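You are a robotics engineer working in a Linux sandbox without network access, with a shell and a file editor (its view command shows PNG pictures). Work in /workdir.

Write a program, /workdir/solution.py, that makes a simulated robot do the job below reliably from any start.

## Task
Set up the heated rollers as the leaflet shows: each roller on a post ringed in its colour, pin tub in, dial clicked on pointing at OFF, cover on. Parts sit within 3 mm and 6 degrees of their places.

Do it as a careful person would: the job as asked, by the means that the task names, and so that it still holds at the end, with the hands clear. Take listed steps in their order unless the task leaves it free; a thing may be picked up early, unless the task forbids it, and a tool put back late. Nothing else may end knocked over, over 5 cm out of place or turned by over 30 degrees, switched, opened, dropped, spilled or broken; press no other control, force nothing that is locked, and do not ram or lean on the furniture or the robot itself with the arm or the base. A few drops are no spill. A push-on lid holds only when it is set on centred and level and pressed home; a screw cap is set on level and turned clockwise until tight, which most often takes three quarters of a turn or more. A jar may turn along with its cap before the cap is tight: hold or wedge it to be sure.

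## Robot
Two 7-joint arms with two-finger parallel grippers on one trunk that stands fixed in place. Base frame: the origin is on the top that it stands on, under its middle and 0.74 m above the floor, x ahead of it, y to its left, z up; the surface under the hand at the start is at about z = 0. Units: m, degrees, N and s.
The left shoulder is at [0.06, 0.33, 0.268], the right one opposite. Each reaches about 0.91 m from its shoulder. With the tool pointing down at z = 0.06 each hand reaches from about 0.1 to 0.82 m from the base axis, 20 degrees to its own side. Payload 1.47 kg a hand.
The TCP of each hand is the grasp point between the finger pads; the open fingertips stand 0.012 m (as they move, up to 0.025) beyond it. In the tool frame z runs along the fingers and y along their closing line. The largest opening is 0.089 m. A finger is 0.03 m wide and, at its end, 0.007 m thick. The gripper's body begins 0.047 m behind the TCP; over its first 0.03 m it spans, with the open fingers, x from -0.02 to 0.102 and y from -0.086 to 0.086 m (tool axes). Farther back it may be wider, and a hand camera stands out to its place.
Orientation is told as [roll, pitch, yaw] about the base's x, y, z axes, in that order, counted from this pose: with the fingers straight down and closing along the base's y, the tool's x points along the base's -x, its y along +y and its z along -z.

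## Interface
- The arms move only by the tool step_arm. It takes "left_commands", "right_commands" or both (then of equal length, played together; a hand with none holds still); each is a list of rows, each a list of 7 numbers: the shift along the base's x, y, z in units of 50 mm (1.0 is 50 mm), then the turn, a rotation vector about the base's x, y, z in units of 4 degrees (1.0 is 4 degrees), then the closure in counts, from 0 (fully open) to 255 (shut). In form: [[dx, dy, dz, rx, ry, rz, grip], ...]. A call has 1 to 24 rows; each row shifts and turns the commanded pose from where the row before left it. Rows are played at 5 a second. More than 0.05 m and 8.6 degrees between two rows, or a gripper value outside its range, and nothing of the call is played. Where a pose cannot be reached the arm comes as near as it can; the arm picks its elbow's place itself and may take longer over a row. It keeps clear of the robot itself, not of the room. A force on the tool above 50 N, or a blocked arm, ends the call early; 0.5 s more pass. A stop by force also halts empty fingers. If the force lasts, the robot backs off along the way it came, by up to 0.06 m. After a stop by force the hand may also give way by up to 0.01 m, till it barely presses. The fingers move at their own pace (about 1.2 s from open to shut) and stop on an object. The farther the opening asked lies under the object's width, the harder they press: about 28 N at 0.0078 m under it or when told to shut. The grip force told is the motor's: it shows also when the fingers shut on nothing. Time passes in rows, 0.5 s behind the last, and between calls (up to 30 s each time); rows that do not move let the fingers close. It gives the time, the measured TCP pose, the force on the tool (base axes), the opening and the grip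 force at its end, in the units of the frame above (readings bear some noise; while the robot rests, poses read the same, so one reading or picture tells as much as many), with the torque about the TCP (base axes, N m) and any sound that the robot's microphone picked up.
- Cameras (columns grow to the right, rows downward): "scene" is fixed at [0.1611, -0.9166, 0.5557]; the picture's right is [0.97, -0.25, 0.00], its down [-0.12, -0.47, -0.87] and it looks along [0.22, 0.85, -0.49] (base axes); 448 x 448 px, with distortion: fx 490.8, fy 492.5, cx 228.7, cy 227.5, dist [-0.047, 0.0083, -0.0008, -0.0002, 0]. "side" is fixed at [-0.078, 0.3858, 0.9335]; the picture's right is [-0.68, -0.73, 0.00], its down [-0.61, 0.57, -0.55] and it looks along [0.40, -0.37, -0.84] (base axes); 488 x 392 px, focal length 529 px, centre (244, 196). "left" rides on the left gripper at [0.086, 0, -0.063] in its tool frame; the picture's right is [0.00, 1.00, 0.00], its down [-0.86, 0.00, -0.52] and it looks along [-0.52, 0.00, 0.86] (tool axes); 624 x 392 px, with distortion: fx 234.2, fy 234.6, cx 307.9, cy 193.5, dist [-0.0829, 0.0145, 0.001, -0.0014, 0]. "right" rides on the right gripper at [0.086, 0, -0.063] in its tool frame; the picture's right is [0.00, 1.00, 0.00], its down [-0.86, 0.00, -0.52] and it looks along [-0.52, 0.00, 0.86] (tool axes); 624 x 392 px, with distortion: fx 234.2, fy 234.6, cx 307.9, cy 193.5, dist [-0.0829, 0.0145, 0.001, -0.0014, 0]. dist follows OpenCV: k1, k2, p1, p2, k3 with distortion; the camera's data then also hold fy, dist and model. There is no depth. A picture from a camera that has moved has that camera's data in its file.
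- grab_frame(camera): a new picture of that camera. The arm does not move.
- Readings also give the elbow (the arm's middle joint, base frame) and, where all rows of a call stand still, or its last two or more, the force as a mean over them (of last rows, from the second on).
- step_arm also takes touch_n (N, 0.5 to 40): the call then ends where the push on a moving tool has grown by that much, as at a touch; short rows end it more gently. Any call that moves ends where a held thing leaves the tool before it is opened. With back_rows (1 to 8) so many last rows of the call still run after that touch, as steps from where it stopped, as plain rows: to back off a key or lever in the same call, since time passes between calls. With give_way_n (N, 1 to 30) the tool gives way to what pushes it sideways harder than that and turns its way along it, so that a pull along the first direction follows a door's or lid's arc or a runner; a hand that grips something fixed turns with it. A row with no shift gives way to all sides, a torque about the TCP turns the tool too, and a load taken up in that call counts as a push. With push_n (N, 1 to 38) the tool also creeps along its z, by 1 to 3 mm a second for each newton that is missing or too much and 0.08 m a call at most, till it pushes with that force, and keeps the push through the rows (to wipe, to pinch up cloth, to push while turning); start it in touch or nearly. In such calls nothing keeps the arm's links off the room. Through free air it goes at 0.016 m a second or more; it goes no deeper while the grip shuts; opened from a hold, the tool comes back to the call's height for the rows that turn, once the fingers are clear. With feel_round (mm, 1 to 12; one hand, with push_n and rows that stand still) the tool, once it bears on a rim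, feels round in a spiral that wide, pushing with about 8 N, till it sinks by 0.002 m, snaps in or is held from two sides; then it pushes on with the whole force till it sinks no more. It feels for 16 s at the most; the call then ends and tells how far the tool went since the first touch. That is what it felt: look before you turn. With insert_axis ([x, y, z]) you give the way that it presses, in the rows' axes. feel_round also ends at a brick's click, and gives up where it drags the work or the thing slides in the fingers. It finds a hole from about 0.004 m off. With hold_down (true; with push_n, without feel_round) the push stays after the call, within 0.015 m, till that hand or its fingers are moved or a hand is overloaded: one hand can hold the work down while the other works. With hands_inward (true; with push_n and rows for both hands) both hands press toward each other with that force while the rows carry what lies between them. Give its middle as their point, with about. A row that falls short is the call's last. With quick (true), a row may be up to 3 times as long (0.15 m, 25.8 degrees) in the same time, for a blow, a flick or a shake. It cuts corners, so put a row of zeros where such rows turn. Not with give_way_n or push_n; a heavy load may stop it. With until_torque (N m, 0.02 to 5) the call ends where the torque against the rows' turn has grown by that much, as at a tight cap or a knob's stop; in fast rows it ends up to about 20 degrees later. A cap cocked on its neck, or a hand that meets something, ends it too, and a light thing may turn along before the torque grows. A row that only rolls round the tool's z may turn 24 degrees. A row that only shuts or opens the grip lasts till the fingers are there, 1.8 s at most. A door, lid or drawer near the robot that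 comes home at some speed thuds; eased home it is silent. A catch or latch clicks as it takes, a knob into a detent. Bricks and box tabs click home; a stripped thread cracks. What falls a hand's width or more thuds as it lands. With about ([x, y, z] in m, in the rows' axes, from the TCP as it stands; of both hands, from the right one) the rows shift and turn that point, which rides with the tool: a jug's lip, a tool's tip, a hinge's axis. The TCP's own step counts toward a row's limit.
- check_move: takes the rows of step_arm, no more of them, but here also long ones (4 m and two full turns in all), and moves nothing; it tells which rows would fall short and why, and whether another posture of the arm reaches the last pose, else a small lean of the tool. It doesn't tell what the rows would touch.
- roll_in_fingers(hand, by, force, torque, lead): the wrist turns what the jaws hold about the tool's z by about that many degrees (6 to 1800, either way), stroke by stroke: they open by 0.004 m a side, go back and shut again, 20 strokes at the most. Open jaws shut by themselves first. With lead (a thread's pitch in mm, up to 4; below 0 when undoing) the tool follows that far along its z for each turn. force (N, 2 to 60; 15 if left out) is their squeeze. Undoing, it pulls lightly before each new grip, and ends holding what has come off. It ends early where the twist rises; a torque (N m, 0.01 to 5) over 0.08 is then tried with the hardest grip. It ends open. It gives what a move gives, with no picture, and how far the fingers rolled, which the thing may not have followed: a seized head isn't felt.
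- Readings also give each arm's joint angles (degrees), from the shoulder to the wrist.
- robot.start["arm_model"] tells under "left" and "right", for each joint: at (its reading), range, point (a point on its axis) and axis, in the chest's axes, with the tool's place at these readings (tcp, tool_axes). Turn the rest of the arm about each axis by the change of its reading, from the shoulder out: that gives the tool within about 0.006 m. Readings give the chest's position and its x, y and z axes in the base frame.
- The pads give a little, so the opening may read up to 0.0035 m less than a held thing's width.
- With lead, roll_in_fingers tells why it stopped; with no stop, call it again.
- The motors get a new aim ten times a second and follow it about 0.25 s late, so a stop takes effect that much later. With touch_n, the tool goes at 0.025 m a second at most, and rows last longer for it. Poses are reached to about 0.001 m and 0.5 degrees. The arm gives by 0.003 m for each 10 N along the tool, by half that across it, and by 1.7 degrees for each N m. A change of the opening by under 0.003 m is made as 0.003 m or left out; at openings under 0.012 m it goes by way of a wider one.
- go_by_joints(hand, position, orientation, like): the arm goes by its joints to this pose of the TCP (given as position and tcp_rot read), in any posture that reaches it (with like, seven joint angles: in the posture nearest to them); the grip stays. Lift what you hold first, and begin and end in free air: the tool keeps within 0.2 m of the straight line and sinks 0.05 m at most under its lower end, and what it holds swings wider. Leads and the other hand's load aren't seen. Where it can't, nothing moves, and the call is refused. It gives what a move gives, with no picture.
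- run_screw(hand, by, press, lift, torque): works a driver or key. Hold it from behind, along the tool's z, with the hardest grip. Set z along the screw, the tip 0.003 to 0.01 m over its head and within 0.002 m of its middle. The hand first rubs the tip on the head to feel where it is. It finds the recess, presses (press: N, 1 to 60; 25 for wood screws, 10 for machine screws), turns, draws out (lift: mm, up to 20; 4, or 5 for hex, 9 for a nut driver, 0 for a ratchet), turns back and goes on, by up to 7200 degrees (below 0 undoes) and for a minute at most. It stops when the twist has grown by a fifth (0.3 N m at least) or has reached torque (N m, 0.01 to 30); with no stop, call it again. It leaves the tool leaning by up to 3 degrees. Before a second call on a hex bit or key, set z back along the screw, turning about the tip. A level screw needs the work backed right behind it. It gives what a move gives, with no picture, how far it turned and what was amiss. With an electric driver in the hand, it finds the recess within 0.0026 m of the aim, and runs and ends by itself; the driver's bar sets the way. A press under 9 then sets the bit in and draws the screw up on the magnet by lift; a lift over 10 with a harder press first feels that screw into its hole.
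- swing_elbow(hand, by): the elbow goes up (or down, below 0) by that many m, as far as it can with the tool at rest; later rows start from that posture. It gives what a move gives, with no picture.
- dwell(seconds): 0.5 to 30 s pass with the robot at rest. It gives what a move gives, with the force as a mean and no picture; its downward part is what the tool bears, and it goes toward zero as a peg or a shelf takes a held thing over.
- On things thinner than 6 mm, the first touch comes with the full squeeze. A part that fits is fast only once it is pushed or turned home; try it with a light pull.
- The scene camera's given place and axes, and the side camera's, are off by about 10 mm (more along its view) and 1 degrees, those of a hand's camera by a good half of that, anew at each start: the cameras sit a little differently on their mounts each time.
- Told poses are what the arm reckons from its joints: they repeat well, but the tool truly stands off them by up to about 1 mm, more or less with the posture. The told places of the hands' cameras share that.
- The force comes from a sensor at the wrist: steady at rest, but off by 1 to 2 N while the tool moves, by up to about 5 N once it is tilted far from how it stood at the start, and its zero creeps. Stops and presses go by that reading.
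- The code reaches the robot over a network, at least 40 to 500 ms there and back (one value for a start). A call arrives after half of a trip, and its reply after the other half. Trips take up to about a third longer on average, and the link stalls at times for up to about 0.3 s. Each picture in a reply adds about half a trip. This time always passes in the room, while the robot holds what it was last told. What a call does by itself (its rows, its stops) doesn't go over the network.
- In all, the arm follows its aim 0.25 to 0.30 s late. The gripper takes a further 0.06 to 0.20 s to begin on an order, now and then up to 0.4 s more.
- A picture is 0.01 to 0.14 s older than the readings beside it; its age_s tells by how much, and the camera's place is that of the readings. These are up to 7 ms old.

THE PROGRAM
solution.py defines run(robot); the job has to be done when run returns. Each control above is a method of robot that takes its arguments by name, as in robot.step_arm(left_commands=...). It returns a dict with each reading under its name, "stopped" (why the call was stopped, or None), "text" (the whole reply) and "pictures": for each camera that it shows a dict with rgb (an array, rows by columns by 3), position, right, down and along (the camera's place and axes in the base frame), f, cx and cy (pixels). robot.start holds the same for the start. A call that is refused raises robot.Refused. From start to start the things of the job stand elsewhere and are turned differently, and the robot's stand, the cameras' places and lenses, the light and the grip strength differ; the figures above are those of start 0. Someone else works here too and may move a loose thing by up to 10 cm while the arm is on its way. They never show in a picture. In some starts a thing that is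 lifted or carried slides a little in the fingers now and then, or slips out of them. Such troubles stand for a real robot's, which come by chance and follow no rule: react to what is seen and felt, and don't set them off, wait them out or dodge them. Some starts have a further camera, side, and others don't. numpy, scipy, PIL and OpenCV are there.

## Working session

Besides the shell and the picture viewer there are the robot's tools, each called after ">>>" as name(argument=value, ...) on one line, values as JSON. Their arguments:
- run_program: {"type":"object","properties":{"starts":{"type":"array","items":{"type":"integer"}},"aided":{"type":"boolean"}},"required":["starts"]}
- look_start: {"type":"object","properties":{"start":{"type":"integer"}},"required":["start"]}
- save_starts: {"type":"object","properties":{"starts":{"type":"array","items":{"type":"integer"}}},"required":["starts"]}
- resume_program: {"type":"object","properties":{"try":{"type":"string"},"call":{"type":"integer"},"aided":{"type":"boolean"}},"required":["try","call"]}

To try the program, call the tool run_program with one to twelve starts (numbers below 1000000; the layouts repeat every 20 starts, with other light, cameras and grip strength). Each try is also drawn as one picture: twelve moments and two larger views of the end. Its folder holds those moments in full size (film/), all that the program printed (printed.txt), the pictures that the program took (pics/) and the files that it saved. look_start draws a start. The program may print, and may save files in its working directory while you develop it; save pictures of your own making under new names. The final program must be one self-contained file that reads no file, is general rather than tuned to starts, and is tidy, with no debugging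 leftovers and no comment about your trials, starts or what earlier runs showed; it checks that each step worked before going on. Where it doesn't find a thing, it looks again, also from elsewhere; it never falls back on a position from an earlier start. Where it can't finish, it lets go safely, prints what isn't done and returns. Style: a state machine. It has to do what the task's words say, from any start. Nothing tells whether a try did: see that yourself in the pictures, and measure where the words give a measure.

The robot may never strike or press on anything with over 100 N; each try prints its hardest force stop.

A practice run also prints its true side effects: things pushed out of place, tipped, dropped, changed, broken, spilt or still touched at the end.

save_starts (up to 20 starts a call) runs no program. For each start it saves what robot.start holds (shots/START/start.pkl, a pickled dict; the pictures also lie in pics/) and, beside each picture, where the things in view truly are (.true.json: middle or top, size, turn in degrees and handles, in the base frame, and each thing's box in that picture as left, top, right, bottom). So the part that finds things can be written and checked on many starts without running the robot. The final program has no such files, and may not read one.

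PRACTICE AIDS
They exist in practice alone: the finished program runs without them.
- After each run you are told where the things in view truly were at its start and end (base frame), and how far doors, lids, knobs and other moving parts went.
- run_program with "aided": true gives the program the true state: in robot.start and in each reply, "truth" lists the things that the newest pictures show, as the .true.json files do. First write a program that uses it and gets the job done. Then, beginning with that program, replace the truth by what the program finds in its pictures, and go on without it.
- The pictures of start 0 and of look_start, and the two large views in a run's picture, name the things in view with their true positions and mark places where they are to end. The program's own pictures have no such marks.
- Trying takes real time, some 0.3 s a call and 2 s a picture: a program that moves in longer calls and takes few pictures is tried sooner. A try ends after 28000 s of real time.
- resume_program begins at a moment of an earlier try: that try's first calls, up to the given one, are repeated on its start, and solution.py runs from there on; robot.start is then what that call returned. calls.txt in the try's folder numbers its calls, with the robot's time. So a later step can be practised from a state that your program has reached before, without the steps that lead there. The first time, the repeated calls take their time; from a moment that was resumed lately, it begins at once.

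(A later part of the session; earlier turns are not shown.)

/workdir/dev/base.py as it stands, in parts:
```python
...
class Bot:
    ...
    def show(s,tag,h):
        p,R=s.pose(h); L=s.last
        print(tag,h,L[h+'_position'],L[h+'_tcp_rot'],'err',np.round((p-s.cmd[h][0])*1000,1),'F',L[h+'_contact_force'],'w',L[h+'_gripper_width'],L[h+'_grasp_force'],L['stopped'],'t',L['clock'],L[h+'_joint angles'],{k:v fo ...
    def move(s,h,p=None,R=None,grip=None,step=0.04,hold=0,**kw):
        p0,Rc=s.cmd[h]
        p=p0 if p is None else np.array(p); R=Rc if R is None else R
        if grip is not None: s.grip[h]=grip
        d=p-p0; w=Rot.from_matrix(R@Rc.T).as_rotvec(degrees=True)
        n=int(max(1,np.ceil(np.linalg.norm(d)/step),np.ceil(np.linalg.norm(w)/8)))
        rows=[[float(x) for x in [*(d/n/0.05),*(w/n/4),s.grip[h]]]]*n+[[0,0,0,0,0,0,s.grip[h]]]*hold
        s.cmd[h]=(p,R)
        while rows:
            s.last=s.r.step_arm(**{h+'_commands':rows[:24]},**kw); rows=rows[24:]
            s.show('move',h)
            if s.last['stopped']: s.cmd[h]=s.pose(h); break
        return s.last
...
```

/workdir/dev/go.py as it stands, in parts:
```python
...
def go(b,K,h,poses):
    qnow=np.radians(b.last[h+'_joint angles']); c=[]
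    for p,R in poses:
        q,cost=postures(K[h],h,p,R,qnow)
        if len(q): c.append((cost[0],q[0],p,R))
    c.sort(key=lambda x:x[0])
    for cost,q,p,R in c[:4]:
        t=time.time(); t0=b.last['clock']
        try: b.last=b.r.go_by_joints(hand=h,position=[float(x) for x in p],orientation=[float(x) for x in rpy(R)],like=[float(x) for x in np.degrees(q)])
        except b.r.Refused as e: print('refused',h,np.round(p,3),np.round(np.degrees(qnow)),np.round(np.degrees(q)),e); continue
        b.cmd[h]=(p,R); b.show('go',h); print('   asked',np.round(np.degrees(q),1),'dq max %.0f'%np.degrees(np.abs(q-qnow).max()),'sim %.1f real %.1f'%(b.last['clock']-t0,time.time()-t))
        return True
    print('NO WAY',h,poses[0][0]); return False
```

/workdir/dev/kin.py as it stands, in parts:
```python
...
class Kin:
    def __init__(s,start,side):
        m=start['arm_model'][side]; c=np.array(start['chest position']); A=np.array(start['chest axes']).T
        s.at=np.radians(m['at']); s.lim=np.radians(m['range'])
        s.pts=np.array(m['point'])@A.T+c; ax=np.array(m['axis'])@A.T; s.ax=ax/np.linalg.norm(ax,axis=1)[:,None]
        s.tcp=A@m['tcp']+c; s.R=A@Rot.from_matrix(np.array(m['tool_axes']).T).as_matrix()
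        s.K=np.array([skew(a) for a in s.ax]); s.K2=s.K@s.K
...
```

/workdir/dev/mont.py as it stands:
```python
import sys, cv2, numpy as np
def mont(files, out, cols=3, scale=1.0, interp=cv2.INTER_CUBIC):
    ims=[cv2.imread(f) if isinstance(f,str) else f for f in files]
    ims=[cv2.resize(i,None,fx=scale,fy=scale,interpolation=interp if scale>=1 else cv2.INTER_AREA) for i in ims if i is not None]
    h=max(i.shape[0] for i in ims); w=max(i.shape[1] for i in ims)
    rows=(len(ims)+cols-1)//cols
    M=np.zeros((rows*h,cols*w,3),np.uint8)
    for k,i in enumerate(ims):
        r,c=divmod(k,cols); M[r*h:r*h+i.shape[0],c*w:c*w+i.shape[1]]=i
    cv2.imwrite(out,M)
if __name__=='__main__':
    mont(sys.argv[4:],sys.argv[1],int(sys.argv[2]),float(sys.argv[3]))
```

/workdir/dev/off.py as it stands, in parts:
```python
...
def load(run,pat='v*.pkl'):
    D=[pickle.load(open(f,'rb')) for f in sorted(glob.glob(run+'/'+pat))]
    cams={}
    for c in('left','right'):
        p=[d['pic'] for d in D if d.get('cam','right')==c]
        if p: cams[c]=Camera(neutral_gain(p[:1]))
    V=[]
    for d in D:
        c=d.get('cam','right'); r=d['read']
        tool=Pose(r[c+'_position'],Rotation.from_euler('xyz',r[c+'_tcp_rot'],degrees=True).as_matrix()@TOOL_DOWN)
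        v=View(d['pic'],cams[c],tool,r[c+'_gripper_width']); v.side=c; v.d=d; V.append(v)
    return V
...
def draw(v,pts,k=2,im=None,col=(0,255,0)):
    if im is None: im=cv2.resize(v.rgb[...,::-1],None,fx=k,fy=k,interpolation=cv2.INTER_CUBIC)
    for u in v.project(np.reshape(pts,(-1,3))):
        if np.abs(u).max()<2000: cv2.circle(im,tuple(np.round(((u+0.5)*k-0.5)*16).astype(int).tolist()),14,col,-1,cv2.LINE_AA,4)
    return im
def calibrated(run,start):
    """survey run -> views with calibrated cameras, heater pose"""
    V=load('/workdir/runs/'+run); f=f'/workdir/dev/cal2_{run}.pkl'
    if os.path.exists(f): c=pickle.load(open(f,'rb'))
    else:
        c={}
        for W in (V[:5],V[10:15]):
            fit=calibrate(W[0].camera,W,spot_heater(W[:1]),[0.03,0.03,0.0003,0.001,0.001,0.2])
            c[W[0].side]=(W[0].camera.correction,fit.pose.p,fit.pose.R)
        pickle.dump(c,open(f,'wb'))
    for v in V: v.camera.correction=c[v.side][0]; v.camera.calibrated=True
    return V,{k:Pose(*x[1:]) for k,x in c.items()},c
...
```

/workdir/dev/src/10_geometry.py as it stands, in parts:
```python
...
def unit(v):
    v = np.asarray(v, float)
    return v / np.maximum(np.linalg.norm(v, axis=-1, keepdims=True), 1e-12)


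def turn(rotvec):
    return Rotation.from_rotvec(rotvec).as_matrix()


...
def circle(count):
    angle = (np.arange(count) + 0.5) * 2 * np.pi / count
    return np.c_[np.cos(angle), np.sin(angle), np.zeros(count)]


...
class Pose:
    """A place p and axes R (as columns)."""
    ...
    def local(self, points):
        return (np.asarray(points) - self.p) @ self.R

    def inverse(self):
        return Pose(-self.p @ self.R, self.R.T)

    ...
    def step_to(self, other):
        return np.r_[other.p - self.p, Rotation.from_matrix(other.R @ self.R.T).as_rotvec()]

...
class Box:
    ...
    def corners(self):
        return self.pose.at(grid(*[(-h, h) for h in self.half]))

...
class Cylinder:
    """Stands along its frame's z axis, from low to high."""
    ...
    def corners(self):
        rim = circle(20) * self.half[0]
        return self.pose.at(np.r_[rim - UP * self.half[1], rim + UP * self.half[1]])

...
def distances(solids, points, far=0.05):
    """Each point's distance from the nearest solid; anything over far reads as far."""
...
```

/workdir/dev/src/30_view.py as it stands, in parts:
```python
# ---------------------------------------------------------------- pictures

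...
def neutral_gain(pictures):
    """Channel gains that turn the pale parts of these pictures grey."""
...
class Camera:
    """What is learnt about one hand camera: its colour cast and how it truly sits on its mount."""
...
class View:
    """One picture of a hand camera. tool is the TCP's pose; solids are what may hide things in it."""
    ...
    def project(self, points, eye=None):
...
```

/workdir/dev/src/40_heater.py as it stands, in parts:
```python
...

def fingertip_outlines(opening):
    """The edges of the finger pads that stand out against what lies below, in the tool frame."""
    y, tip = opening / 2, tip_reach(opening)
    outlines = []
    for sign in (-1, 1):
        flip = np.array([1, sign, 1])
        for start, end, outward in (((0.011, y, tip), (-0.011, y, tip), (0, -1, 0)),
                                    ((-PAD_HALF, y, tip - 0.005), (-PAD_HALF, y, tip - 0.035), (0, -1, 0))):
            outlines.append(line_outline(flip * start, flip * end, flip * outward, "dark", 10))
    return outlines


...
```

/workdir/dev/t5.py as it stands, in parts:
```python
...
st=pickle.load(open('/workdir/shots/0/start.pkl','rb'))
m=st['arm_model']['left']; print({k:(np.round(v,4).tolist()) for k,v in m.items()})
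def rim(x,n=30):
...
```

View /workdir/view/a.png

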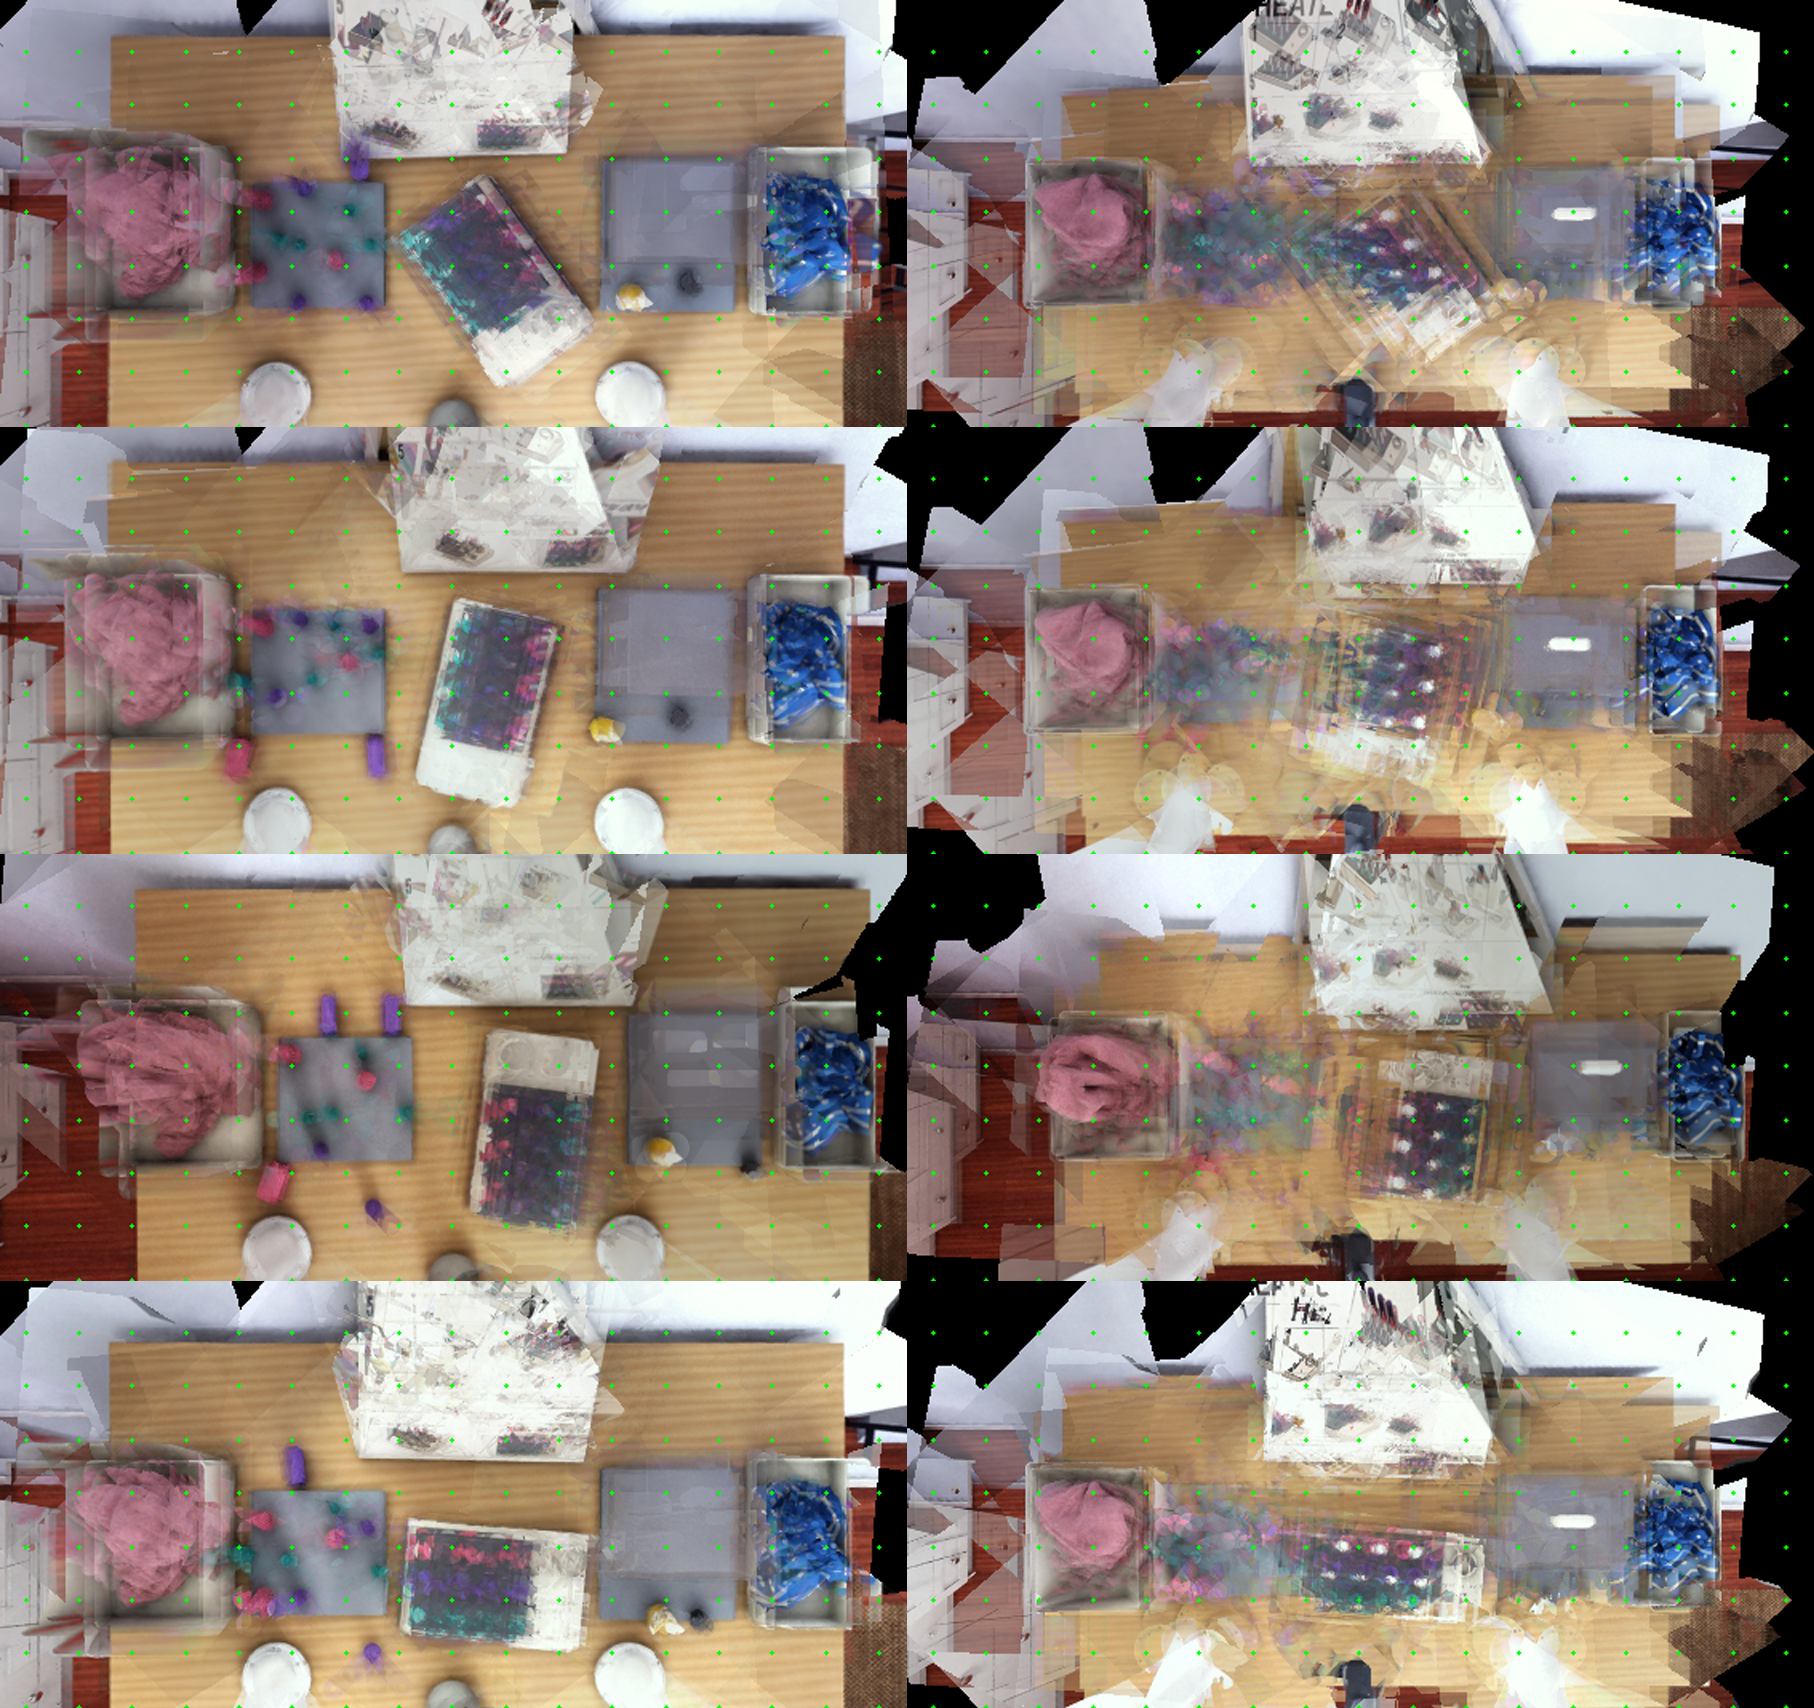

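```bash
cd /workdir/dev; sed -i "s/print({k:(np.round(v,4).tolist()) for k,v in m.items()})/print(m)/" t5.py; python3 t5.py
```

```text
{'at': [64.4, -51.77, -40.81, 130.48, -31.01, 93.12, -145.58], 'range': [[-175.0, 175.0], [-116.0, 118.0], [-175.0, 175.0], [-3.0, 181.0], [-175.0, 175.0], [-95.0, 178.0], [-175.0, 175.0]], 'point': [[0.06, 0.33, 0.0], [0.06, 0.33, 0.0], [-0.0394, 0.5376, 0.1814], [0.0021, 0.5302, 0.2126], [0.3037, 0.3709, 0.2962], [0.3037, 0.3709, 0.2962], [0.3661, 0.3282, 0.1989]], 'axis': [[0.0, 0.0, -1.0], [0.9019, 0.432, 0.0], [0.3394, -0.7084, -0.6189], [0.5078, 0.6918, -0.5134], [-0.8226, 0.5664, -0.0504], [0.5671, 0.8237, 0.0013], [0.0025, -0.0033, 1.0]], 'slides': [False, False, False, False, False, False, False], 'tcp': [0.3657, 0.3287, 0.0491], 'tool_axes': [[-1.0, 0.0023, 0.0025], [0.0023, 1.0, 0.0033], [-0.0025, 0.0033, -1.0]]}
0 [0.3596 0.5359 0.1387 0.1269 0.0903] -141.8797607421875
0 [ 0.3639 -0.6302  0.1486  0.0788  0.0498] -181.3570098876953
5 [0.3642 0.4803 0.1431 0.1228 0.09  ] -174.36740112304688
5 [ 0.365  -0.6941  0.146   0.0661  0.0628] -30.429058074951172
```

View /workdir/view/a.png

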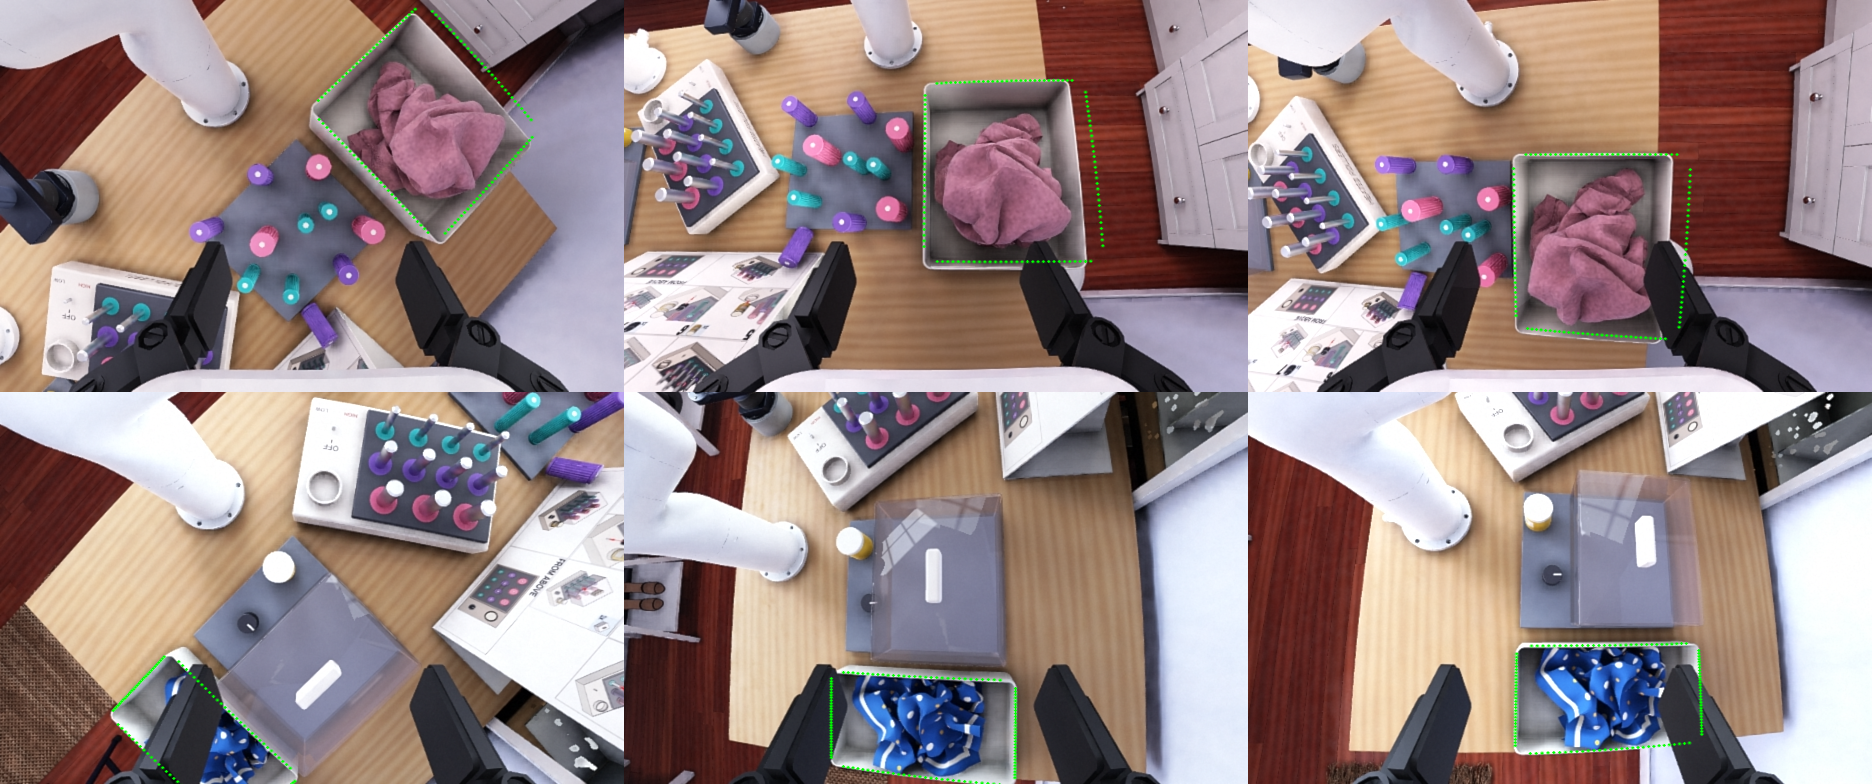

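```bash
cd /workdir/dev; python3 - <<'EOF'
import re
s=open('src/40_heater.py').read()
a=s.index('def fingertip_outlines'); b=s.index('def calibrate')
s=s[:a]+s[b:]
open('src/40_heater.py','w').write(s)
EOF
cat > src/60_arm.py <<'EOF'
# ---------------------------------------------------------------- the arms

ROW_SHIFT, ROW_TURN, MOST_ROWS = 0.05, np.radians(4), 24
CAMERA_MOUNT = Pose((0.086, 0, -0.063), turn(Y_AXIS * np.radians(-31.1)) @ turn(UP * np.pi / 2))

# Balls that cover the hand, as x, y, z and radius in the tool frame, and the radii of those along the arm.
HAND_BALLS = np.array([[0, 0, -0.145, 0.05], [0, 0.035, -0.075, 0.045], [0, -0.035, -0.075, 0.045],
                       [0, 0.035, -0.01, 0.035], [0, -0.035, -0.01, 0.035], [0.087, 0, -0.065, 0.028],
                       [-0.045, 0, -0.11, 0.032]])
ARM_RADII = np.array([0.055, 0.065, 0.075, 0.06, 0.055, 0.052, 0.052, 0.052, 0.06, 0.05, 0.045])
UPPER_ARM, FOREARM, WRIST = slice(0, 3), slice(3, 6), slice(8, 11)


class Trouble(Exception):
    """A step did not work out."""


class Chain:
    """One arm's kinematics, for many postures at once."""

    def __init__(self, start, side):
        model = start["arm_model"][side]
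        chest = Pose(start["chest position"], np.transpose(start["chest axes"]))
        self.given, self.limits = np.radians(model["at"]), np.radians(model["range"])
        self.points, self.axes = chest.at(model["point"]), unit(model["axis"]) @ chest.R.T
        self.tool = chest @ Pose(model["tcp"], Rotation.from_matrix(np.transpose(model["tool_axes"])).as_matrix())
        self.shoulder = self.points[0]

    def forward(self, q):
        """The tool's places and axes, and the joints' places and axes."""
        R, shift = np.tile(np.eye(3), (len(q), 1, 1)), np.zeros((len(q), 3))
        joints, axes = np.empty((2, len(q), 7, 3))
        for j, angle in enumerate((q - self.given).T[..., None, None]):
            joints[:, j], axes[:, j] = R @ self.points[j] + shift, R @ self.axes[j]
            cross = np.cross(np.eye(3), self.axes[j])
            R = R @ (np.eye(3) + np.sin(angle) * cross + (1 - np.cos(angle)) * (cross @ cross))
            shift = joints[:, j] - R @ self.points[j]
        return R @ self.tool.p + shift, R @ self.tool.R, joints, axes

    def pose(self, q):
        p, R = self.forward(q[None])[:2]
        return Pose(p[0], R[0])

    def reach(self, q, p, R, rounds, held_joints=()):
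        """The postures that the least joint motion takes from q to these tool poses, and which got there."""
        q = q.copy()
        for _ in range(rounds):
            place, axes_now, joints, axes = self.forward(q)
            spin = Rotation.from_matrix(R @ axes_now.transpose(0, 2, 1)).as_rotvec()
            error = np.c_[p - place, 0.3 * spin]
            J = np.concatenate([np.cross(axes, place[:, None] - joints), 0.3 * axes], 2)
            J[:, list(held_joints)] = 0
            step = (J @ np.linalg.solve(J.transpose(0, 2, 1) @ J + 1e-4 * np.eye(6), error[..., None]))[..., 0]
            q += step / np.maximum(1, np.abs(step).max(1, keepdims=True) / 0.5)
        return q, np.linalg.norm(error, axis=1) < 5e-4

    def postures(self, p, R):
        """Several postures for each tool pose: which pose each belongs to, and the postures."""
        wrists = ((0, 70), (90, 40), (-90, 40), (180, -50))
        seeds = np.radians([[0, -10, swivel, 120, *wrist, 0] for swivel in (0, -30, 30, -60, 60) for wrist in wrists])
        owner = np.repeat(np.arange(len(p)), len(seeds))
        q, p, R = np.tile(seeds, (len(p), 1)), p[owner], R[owner]
        for _ in range(2):
            place, axes = self.forward(q)[:2]
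            now, wanted = place - self.shoulder, p - 0.2 * R[:, :, 2] - self.shoulder
            q[:, 0] += self.axes[0, 2] * (np.arctan2(wanted[:, 1], wanted[:, 0]) - np.arctan2(now[:, 1], now[:, 0]))
        place, axes, _, joint_axes = self.forward(q)
        q[:, 6] += (np.cross(axes[:, :, 0], R[:, :, 0]) * joint_axes[:, 6]).sum(1) * 0
        q[:, 6] = np.arctan2((np.cross(axes[:, :, 0], R[:, :, 0]) * joint_axes[:, 6]).sum(1),
                             (axes[:, :, 0] * R[:, :, 0]).sum(1))
        q, there = self.reach(q, p, R, 16, held_joints=[2])
        q[:, ::2] = (q[:, ::2] + np.pi) % (2 * np.pi) - np.pi
        there &= self.play(q) > 0
        return owner[there], q[there]

    def play(self, q):
        """How far the postures stay from the joints' limits, less a reserve."""
        return np.minimum(q - self.limits[:, 0], self.limits[:, 1] - q).min(1) - np.radians(6)

    def strain(self, q):
        """A cost that is lowest with the elbow up, the wrist unflipped and all joints far from their limits."""
        return (0.6 * np.abs(q[:, 2]) + 0.25 * np.abs(q[:, 4]) + 4 * np.maximum(0, 0.25 - self.play(q))
                + 1.5 * np.maximum(0, 0.35 - np.abs(q[:, 5])) + np.maximum(0, -q[:, 1] - 0.9))

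    def balls(self, q, hand_balls=HAND_BALLS):
        """The middles of the balls along the arm and of those on the hand."""
        p, R, joints, axes = self.forward(q)
        upper_end, elbow, wrist = joints[:, 2], joints[:, 3], joints[:, 4]
        forearm = [wrist + axes[:, 4] * length for length in (0.24, 0.18, 0.12, 0.06, 0)]
        arm = [0.35 * self.shoulder + 0.65 * upper_end, upper_end, elbow, (elbow + forearm[0]) / 2, *forearm,
               p - 0.247 * R[:, :, 2], p - 0.2 * R[:, :, 2]]
        return np.stack(arm, 1), p[:, None] + hand_balls[:, :3] @ R.transpose(0, 2, 1)

    def room(self, q, solids, hand_balls=None):
        """The least gap from the arm to the solids and to itself; with hand_balls, the hand's gap counts too."""
        carried = HAND_BALLS if hand_balls is None else hand_balls
        arm, hand = self.balls(q, carried)

        def gap(first, first_radii, second, second_radii):
            apart = np.linalg.norm(first[:, :, None] - second[:, None], axis=-1)
            return (apart - first_radii[:, None] - second_radii).min((1, 2))

        gaps = [(distances(solids, arm, 0.14) - ARM_RADII).min(1),
                gap(hand, carried[:, 3], arm[:, :FOREARM.stop], ARM_RADII[:FOREARM.stop]),
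                gap(arm[:, WRIST], ARM_RADII[WRIST], arm[:, UPPER_ARM], ARM_RADII[UPPER_ARM])]
        if hand_balls is not None:
            gaps.append((distances(solids, hand, 0.12) - carried[:, 3]).min(1))
        return np.min(gaps, 0)

    def follow(self, q, shift, solids):
        """The postures after a straight shift of the tool, and the least gap on the way (-1 where it fails)."""
        p, R = self.forward(q)[:2]
        gap = self.room(q, solids)
        for share in np.linspace(0, 1, int(np.abs(shift).max() / 0.04) + 2)[1:]:
            q, there = self.reach(q, p + share * shift, R, 4)
            gap = np.minimum(gap, np.where(there & (self.play(q) > 0), self.room(q, solids), -1))
        return q, gap

    def swing_gap(self, start, end, solids, hand_balls):
        """The least gap on the way by the joints from start to end; -1 where the tool strays or sinks too far."""
        q = np.linspace(start, end, int(np.abs(end - start).max() / 0.06) + 3)
        p = self.forward(q)[0]
        line = np.linspace(p[0], p[-1], 30)
        stray = np.linalg.norm(p[:, None] - line, axis=2).min(1).max()
        if stray > 0.18 or p[:, 2].min() < min(p[0, 2], p[-1, 2]) - 0.04:
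            return -1
        gaps = self.room(q, solids, hand_balls)
        return gaps.min() + max(0, 0.015 - min(gaps[0], gaps[-1]))

    def routes(self, start, end, solids, hand_balls):
        """Lists of postures that lead from start to end with room to spare, the shortest first."""
        def raised(share):
            q = start + share * (end - start)
            return np.r_[q[0], np.radians([-12, 0, 112]), 0, np.radians(80), q[6]]

        for shares in ((), (0.5,), (0,), (1,), (0, 1), (0, 0.5, 1)):
            route = [raised(share) for share in shares] + [end]
            if all(self.swing_gap(a, b, solids, hand_balls) > 0.01 for a, b in zip([start] + route, route)):
                yield route


class Arm:
    """One arm of the robot with its gripper and camera, and its newest readings."""

    def __init__(self, robot, side):
        self.robot, self.side = robot, side
        self.chain = Chain(robot.start, side)
        self.camera = None
        self.closure = 0
        self.read(robot.start)

    def read(self, reply):
        angles = reply[self.side + "_tcp_rot"]
        self.pose = Pose(reply[self.side + "_position"],
                         Rotation.from_euler("xyz", angles, degrees=True).as_matrix() @ TOOL_DOWN)
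        self.posture = np.radians(reply[self.side + "_joint angles"])
        self.opening = reply[self.side + "_gripper_width"]
        self.force = np.array(reply[self.side + "_contact_force"], float)
        self.stopped, self.text = reply.get("stopped"), reply.get("text", "")

    def solids(self):
        arm, hand = self.chain.balls(self.posture[None])
        radii = np.r_[ARM_RADII, HAND_BALLS[:, 3]]
        return [Cylinder(Pose(middle), r, -r, r) for middle, r in zip(np.r_[arm[0], hand[0]], radii)]

    def rows(self, goal, pace):
        step = self.pose.step_to(goal)
        count = np.ceil(max(np.linalg.norm(step[:3]) / pace, np.linalg.norm(step[3:]) / np.radians(6), 1))
        count = int(min(count, MOST_ROWS))
        return [[*map(float, np.r_[step[:3] / ROW_SHIFT, step[3:] / ROW_TURN] / count), self.closure]] * count

    def play(self, rows, **options):
        try:
            self.read(self.robot.step_arm(**{self.side + "_commands": rows}, **options))
        except self.robot.Refused as refusal:
            raise Trouble(f"a move was refused: {refusal}")

    def stay(self, count=1, **options):
        self.play([[0, 0, 0, 0, 0, 0, self.closure]] * count, **options)

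    def can_move(self, goal):
        reply = self.robot.check_move(**{self.side + "_commands": self.rows(goal, 0.03)})
        return f"{self.side} hand would fall short" not in reply

    def move(self, goal, pace=0.03):
        """Go straight through free air."""
        self.play(self.rows(goal, pace))
        if self.stopped or np.linalg.norm(self.pose.p - goal.p) > 0.008:
            raise Trouble(f"the {self.side} hand did not arrive ({self.stopped})")

    def feel(self, goal, newtons):
        """Go straight and slowly, till something is touched. Tells whether it was."""
        self.play(self.rows(goal, 0.004), touch_n=newtons)
        return bool(self.stopped)

    def grip(self, opening):
        self.closure = int(np.clip(round(255 * (1 - opening / FULL_OPENING)), 0, 255))
        self.stay()

    def swing(self, posture, solids, hand_balls, goal=None):
        """Go by the joints to a posture, which ends at the tool pose goal. Tells whether a way was open."""
        for route in self.chain.routes(self.posture, posture, solids, hand_balls):
            try:
                for q in route:
                    pose = goal if goal is not None and q is posture else self.chain.pose(q)
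                    angles = Rotation.from_matrix(pose.R @ TOOL_DOWN).as_euler("xyz", degrees=True)
                    self.read(self.robot.go_by_joints(hand=self.side, position=pose.p.tolist(),
                                                      orientation=angles.tolist(), like=np.degrees(q).tolist()))
                    if self.stopped:
                        raise Trouble(f"the {self.side} arm was stopped on its way ({self.stopped})")
                return True
            except self.robot.Refused:
                if q is not route[0]:
                    break
        return False

    def swing_to_any(self, tools, solids, hand_balls=HAND_BALLS):
        """Go to the handiest of these tool poses. Tells whether one could be reached."""
        owner, q = self.chain.postures(np.array([t.p for t in tools]), np.array([t.R for t in tools]))
        cost = self.chain.strain(q) + 0.3 * np.abs(q - self.posture).max(1)
        clear = self.chain.room(q, solids, hand_balls) > 0.02
        return any(self.swing(q[i], solids, hand_balls, tools[owner[i]]) for i in np.argsort(cost)[
            clear[np.argsort(cost)]][:5])

    def look(self, solids=()):
        self.stay()
        picture = self.robot.grab_frame(camera=self.side)["pictures"][self.side]
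        self.camera = self.camera or Camera(neutral_gain([picture]))
        return View(picture, self.camera, self.pose, self.opening, solids)


def view_poses(eye, target, headings):
    """Tool poses that put the camera at eye, looking at target, with the picture's top toward each heading."""
    along = unit(np.subtract(target, eye))
    poses = []
    for heading in headings:
        right = unit(np.cross(along, [np.cos(heading), np.sin(heading), 0]))
        poses.append(Pose(eye, np.c_[right, np.cross(along, right), along]) @ CAMERA_MOUNT.inverse())
    return poses


def robot_solids(arms):
    """What of the robot stands still: the arms' columns and the mast between them."""
    solids = [Cylinder(Pose(), 0.052, 0, 0.9)]
    for arm in arms:
        foot = Pose(arm.chain.shoulder * (1, 1, 0))
        solids += [Cylinder(foot, 0.064, 0, 0.012), Cylinder(foot, 0.05, 0, 0.21), Cylinder(foot, 0.07, 0.2, 0.33)]
    return solids


EOF
python3 - <<'EOF'
s=open('/workdir/dev/src/60_arm.py').read()
s=s.replace("""        q[:, 6] += (np.cross(axes[:, :, 0], R[:, :, 0]) * joint_axes[:, 6]).sum(1) * 0\n""","")
open('/workdir/dev/src/60_arm.py','w').write(s)
EOF
cat >> off.py <<'EOF'
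class Fake:
    class Refused(Exception): pass
    def __init__(s,n): s.start=pickle.load(open(f'/workdir/shots/{n%20}/start.pkl','rb'))
EOF
cat > t6.py <<'EOF'
from off import *
print(CAMERA_MOUNT.R)
r=Fake(0); A={s:Arm(r,s) for s in('left','right')}
for s,a in A.items():
    c=a.chain; print(s,c.pose(a.posture).p,a.pose.p,c.axes[0])
    print('raised',c.pose(np.radians([0,-12,0,112,0,80,0])).p,c.pose(np.radians([0,-12,0,112,0,80,0])).axis)
    T=[Pose((0.35,0.1,0.07),turn(UP*k*np.pi/12)@TOOL_DOWN) for k in range(24)]
    t=time.time(); o,q=c.postures(np.array([x.p for x in T]),np.array([x.R for x in T])); print(time.time()-t,np.bincount(o))
    print(np.degrees(q[o==3]).round(), c.strain(q[o==3]), c.room(q[o==3],robot_solids(A.values())))
# overlay on scene/side pictures
ims=[]
for cam in('scene','side'):
    v=View(r.start['pictures'][cam],Camera(np.ones(3)),Pose(),0.089); im=v.rgb[...,::-1].copy()
    for a in A.values():
        arm,hand=a.chain.balls(a.posture[None])
        for m,rad in zip(np.r_[arm[0],hand[0]],np.r_[ARM_RADII,HAND_BALLS[:,3]]):
            z=v.eye().local(m)[2]
            if z>0.05: cv2.circle(im,tuple(int(x) for x in v.project(m)),int(rad/z*v.focal[0]),(0,200,0),1)
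    for so in robot_solids(A.values()):
        for u in v.project(so.corners()):
            if abs(u).max()<2000: cv2.circle(im,tuple(int(x) for x in u),1,(0,0,255),-1)
    ims.append(im)
mont(ims,'../view/a.png',2,1.5)
EOF
python3 t6.py
```

```text
[[ 0.     -0.8563 -0.5165]
 [ 1.      0.      0.    ]
 [ 0.     -0.5165  0.8563]]
left [0.3656 0.3286 0.3171] [0.3658 0.3286 0.3171] [ 0.  0. -1.]
raised [0.4771 0.3301 0.3355] [-0. -0. -1.]
0.06617021560668945 [19 19 19 19 19 19 19 18 18 18 18 18 18 19 19 19 19 19 19 19 19  4  7 19]
[[  38.   -2.    0.  149.    0.   33.  -97.]
 [  38.   -2.    0.  149.    0.   33.  -97.]
 [  38.   -2.    0.  149.    0.   33.  -97.]
 [  68.   -2.  -30.  149.   -2.   33.  -95.]
 [  68.   -2.  -30.  149.   -2.   33.  -95.]
 [  68.   -2.  -30.  149.   -2.   33.  -95.]
 [  62.   25.  -30.  116. -162.  -43.   66.]
 [   9.   -2.   30.  149.    2.   33.  -98.]
 [   9.   -2.   30.  149.    2.   33.  -98.]
 [   9.   -2.   30.  149.    2.   33.  -98.]
 [  15.   25.   30.  116.  162.  -43.  101.]
 [  98.   -4.  -60.  149.   -6.   33.  -92.]
 [  98.   -4.  -60.  149.   -6.   33.  -92.]
 [  98.   -4.  -60.  149.   -6.   33.  -92.]
 [  83.   35.  -60.  119. -140.  -50.   45.]
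 [ -21.   -3.   60.  149.    6.   33. -101.]
 [ -21.   -3.   60.  149.    6.   33. -101.]
 [ -21.   -3.   60.  149.    6.   33. -101.]
 [  -7.   35.   60.  119.  140.  -50.  122.]] [0.     0.     0.     0.3224 0.3224 0.3224 1.5567 0.3224 0.3224 0.3224 1.5571 0.6527 0.6527 0.6527 1.2379 0.6525 0.6525 0.6525 1.2378] [0.065  0.065  0.065  0.065  0.065  0.065  0.0566 0.065  0.065  0.065  0.0566 0.065  0.065  0.065  0.0472 0.065  0.065  0.065  0.0472]
right [ 0.4623 -0.0336  0.3631] [ 0.4623 -0.0335  0.363 ] [0. 0. 1.]
raised [ 0.4771 -0.3301  0.3357] [ 0.0001 -0.     -1.    ]
0.055413246154785156 [19 19 16 13 13 13 16 19 19 19 19 19 19 18 17 18 19 18 18 19 19 19 19 19]
[[  71.   53.  -30.   71. -154.  -63.   -6.]
 [  28.   25.   30.  116.  -18.   43. -157.]
 [  28.   25.   30.  116.  -18.   43. -157.]
 [  28.   25.   30.  116.  -18.   43. -157.]
 [  41.   53.   30.   71.  154.  -63.   28.]
 [ 110.   39.  -60.  114.   43.   53.  162.]
 [ 110.   39.  -60.  114.   43.   53.  162.]
 [ 110.   39.  -60.  114.   43.   53.  162.]
 [  84.   63.  -60.   74. -126.  -72.  -22.]
 [   2.   39.   60.  114.  -43.   53. -140.]
 [   2.   39.   60.  114.  -43.   53. -140.]
 [   2.   39.   60.  114.  -43.   53. -140.]
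 [  28.   63.   60.   74.  126.  -72.   44.]] [0.984  0.5281 0.5281 0.5281 0.984  1.3251 1.3251 1.3251 1.1775 0.8176 0.8176 0.8176 1.1775] [-0.0134 -0.0641 -0.0641 -0.0641 -0.0135 -0.0438 -0.0438 -0.0438 -0.0073 -0.034  -0.034  -0.034  -0.0074]
```

View /workdir/view/a.png

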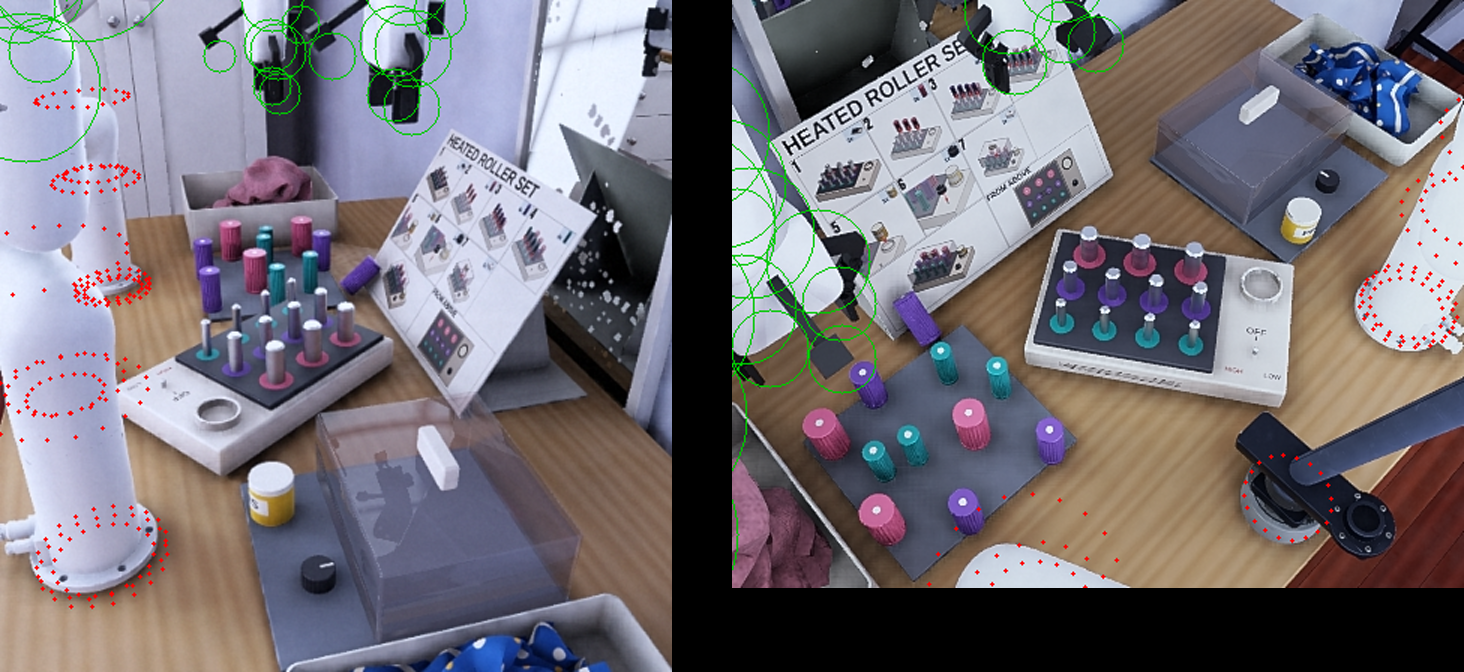

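```bash
cd /workdir/dev; python3 - <<'EOF'
s=open('/workdir/dev/src/60_arm.py').read()
s=s.replace("""        forearm = [wrist + axes[:, 4] * length for length in (0.24, 0.18, 0.12, 0.06, 0)]
""","""        back = axes[:, 4] * np.sign(self.axes[4] @ (self.points[3] - self.points[4]))
        forearm = [wrist + back * length for length in (0.24, 0.18, 0.12, 0.06, 0)]
""")
open('/workdir/dev/src/60_arm.py','w').write(s)
EOF
python3 t6.py | tail -2
cat > t7.py <<'EOF'
from off import *
V,H,c=calibrated('004_start0',0)
pts=np.concatenate([circle(16)*0.052+UP*z for z in (0,0.1,0.2,0.3)])
ims=[draw(V[i],pts,1) for i in (0,1,2,4,5,6,10,12,17)]
mont(ims,'../view/a.png',3,1)
EOF
python3 t7.py; grep -o "head pan[^]]*]" -r /workdir/runs/004_start0/printed.txt | head -3
```

```text
 [   2.   39.   60.  114.  -43.   53. -140.]
 [  28.   63.   60.   74.  126.  -72.   44.]] [0.984  0.5281 0.5281 0.5281 0.984  1.3251 1.3251 1.3251 1.1775 0.8176 0.8176 0.8176 1.1775] [ 0.0425  0.0563  0.0563  0.0563  0.0425 -0.0107 -0.0107 -0.0107 -0.0059  0.0443  0.0443  0.0443  0.0478]
```

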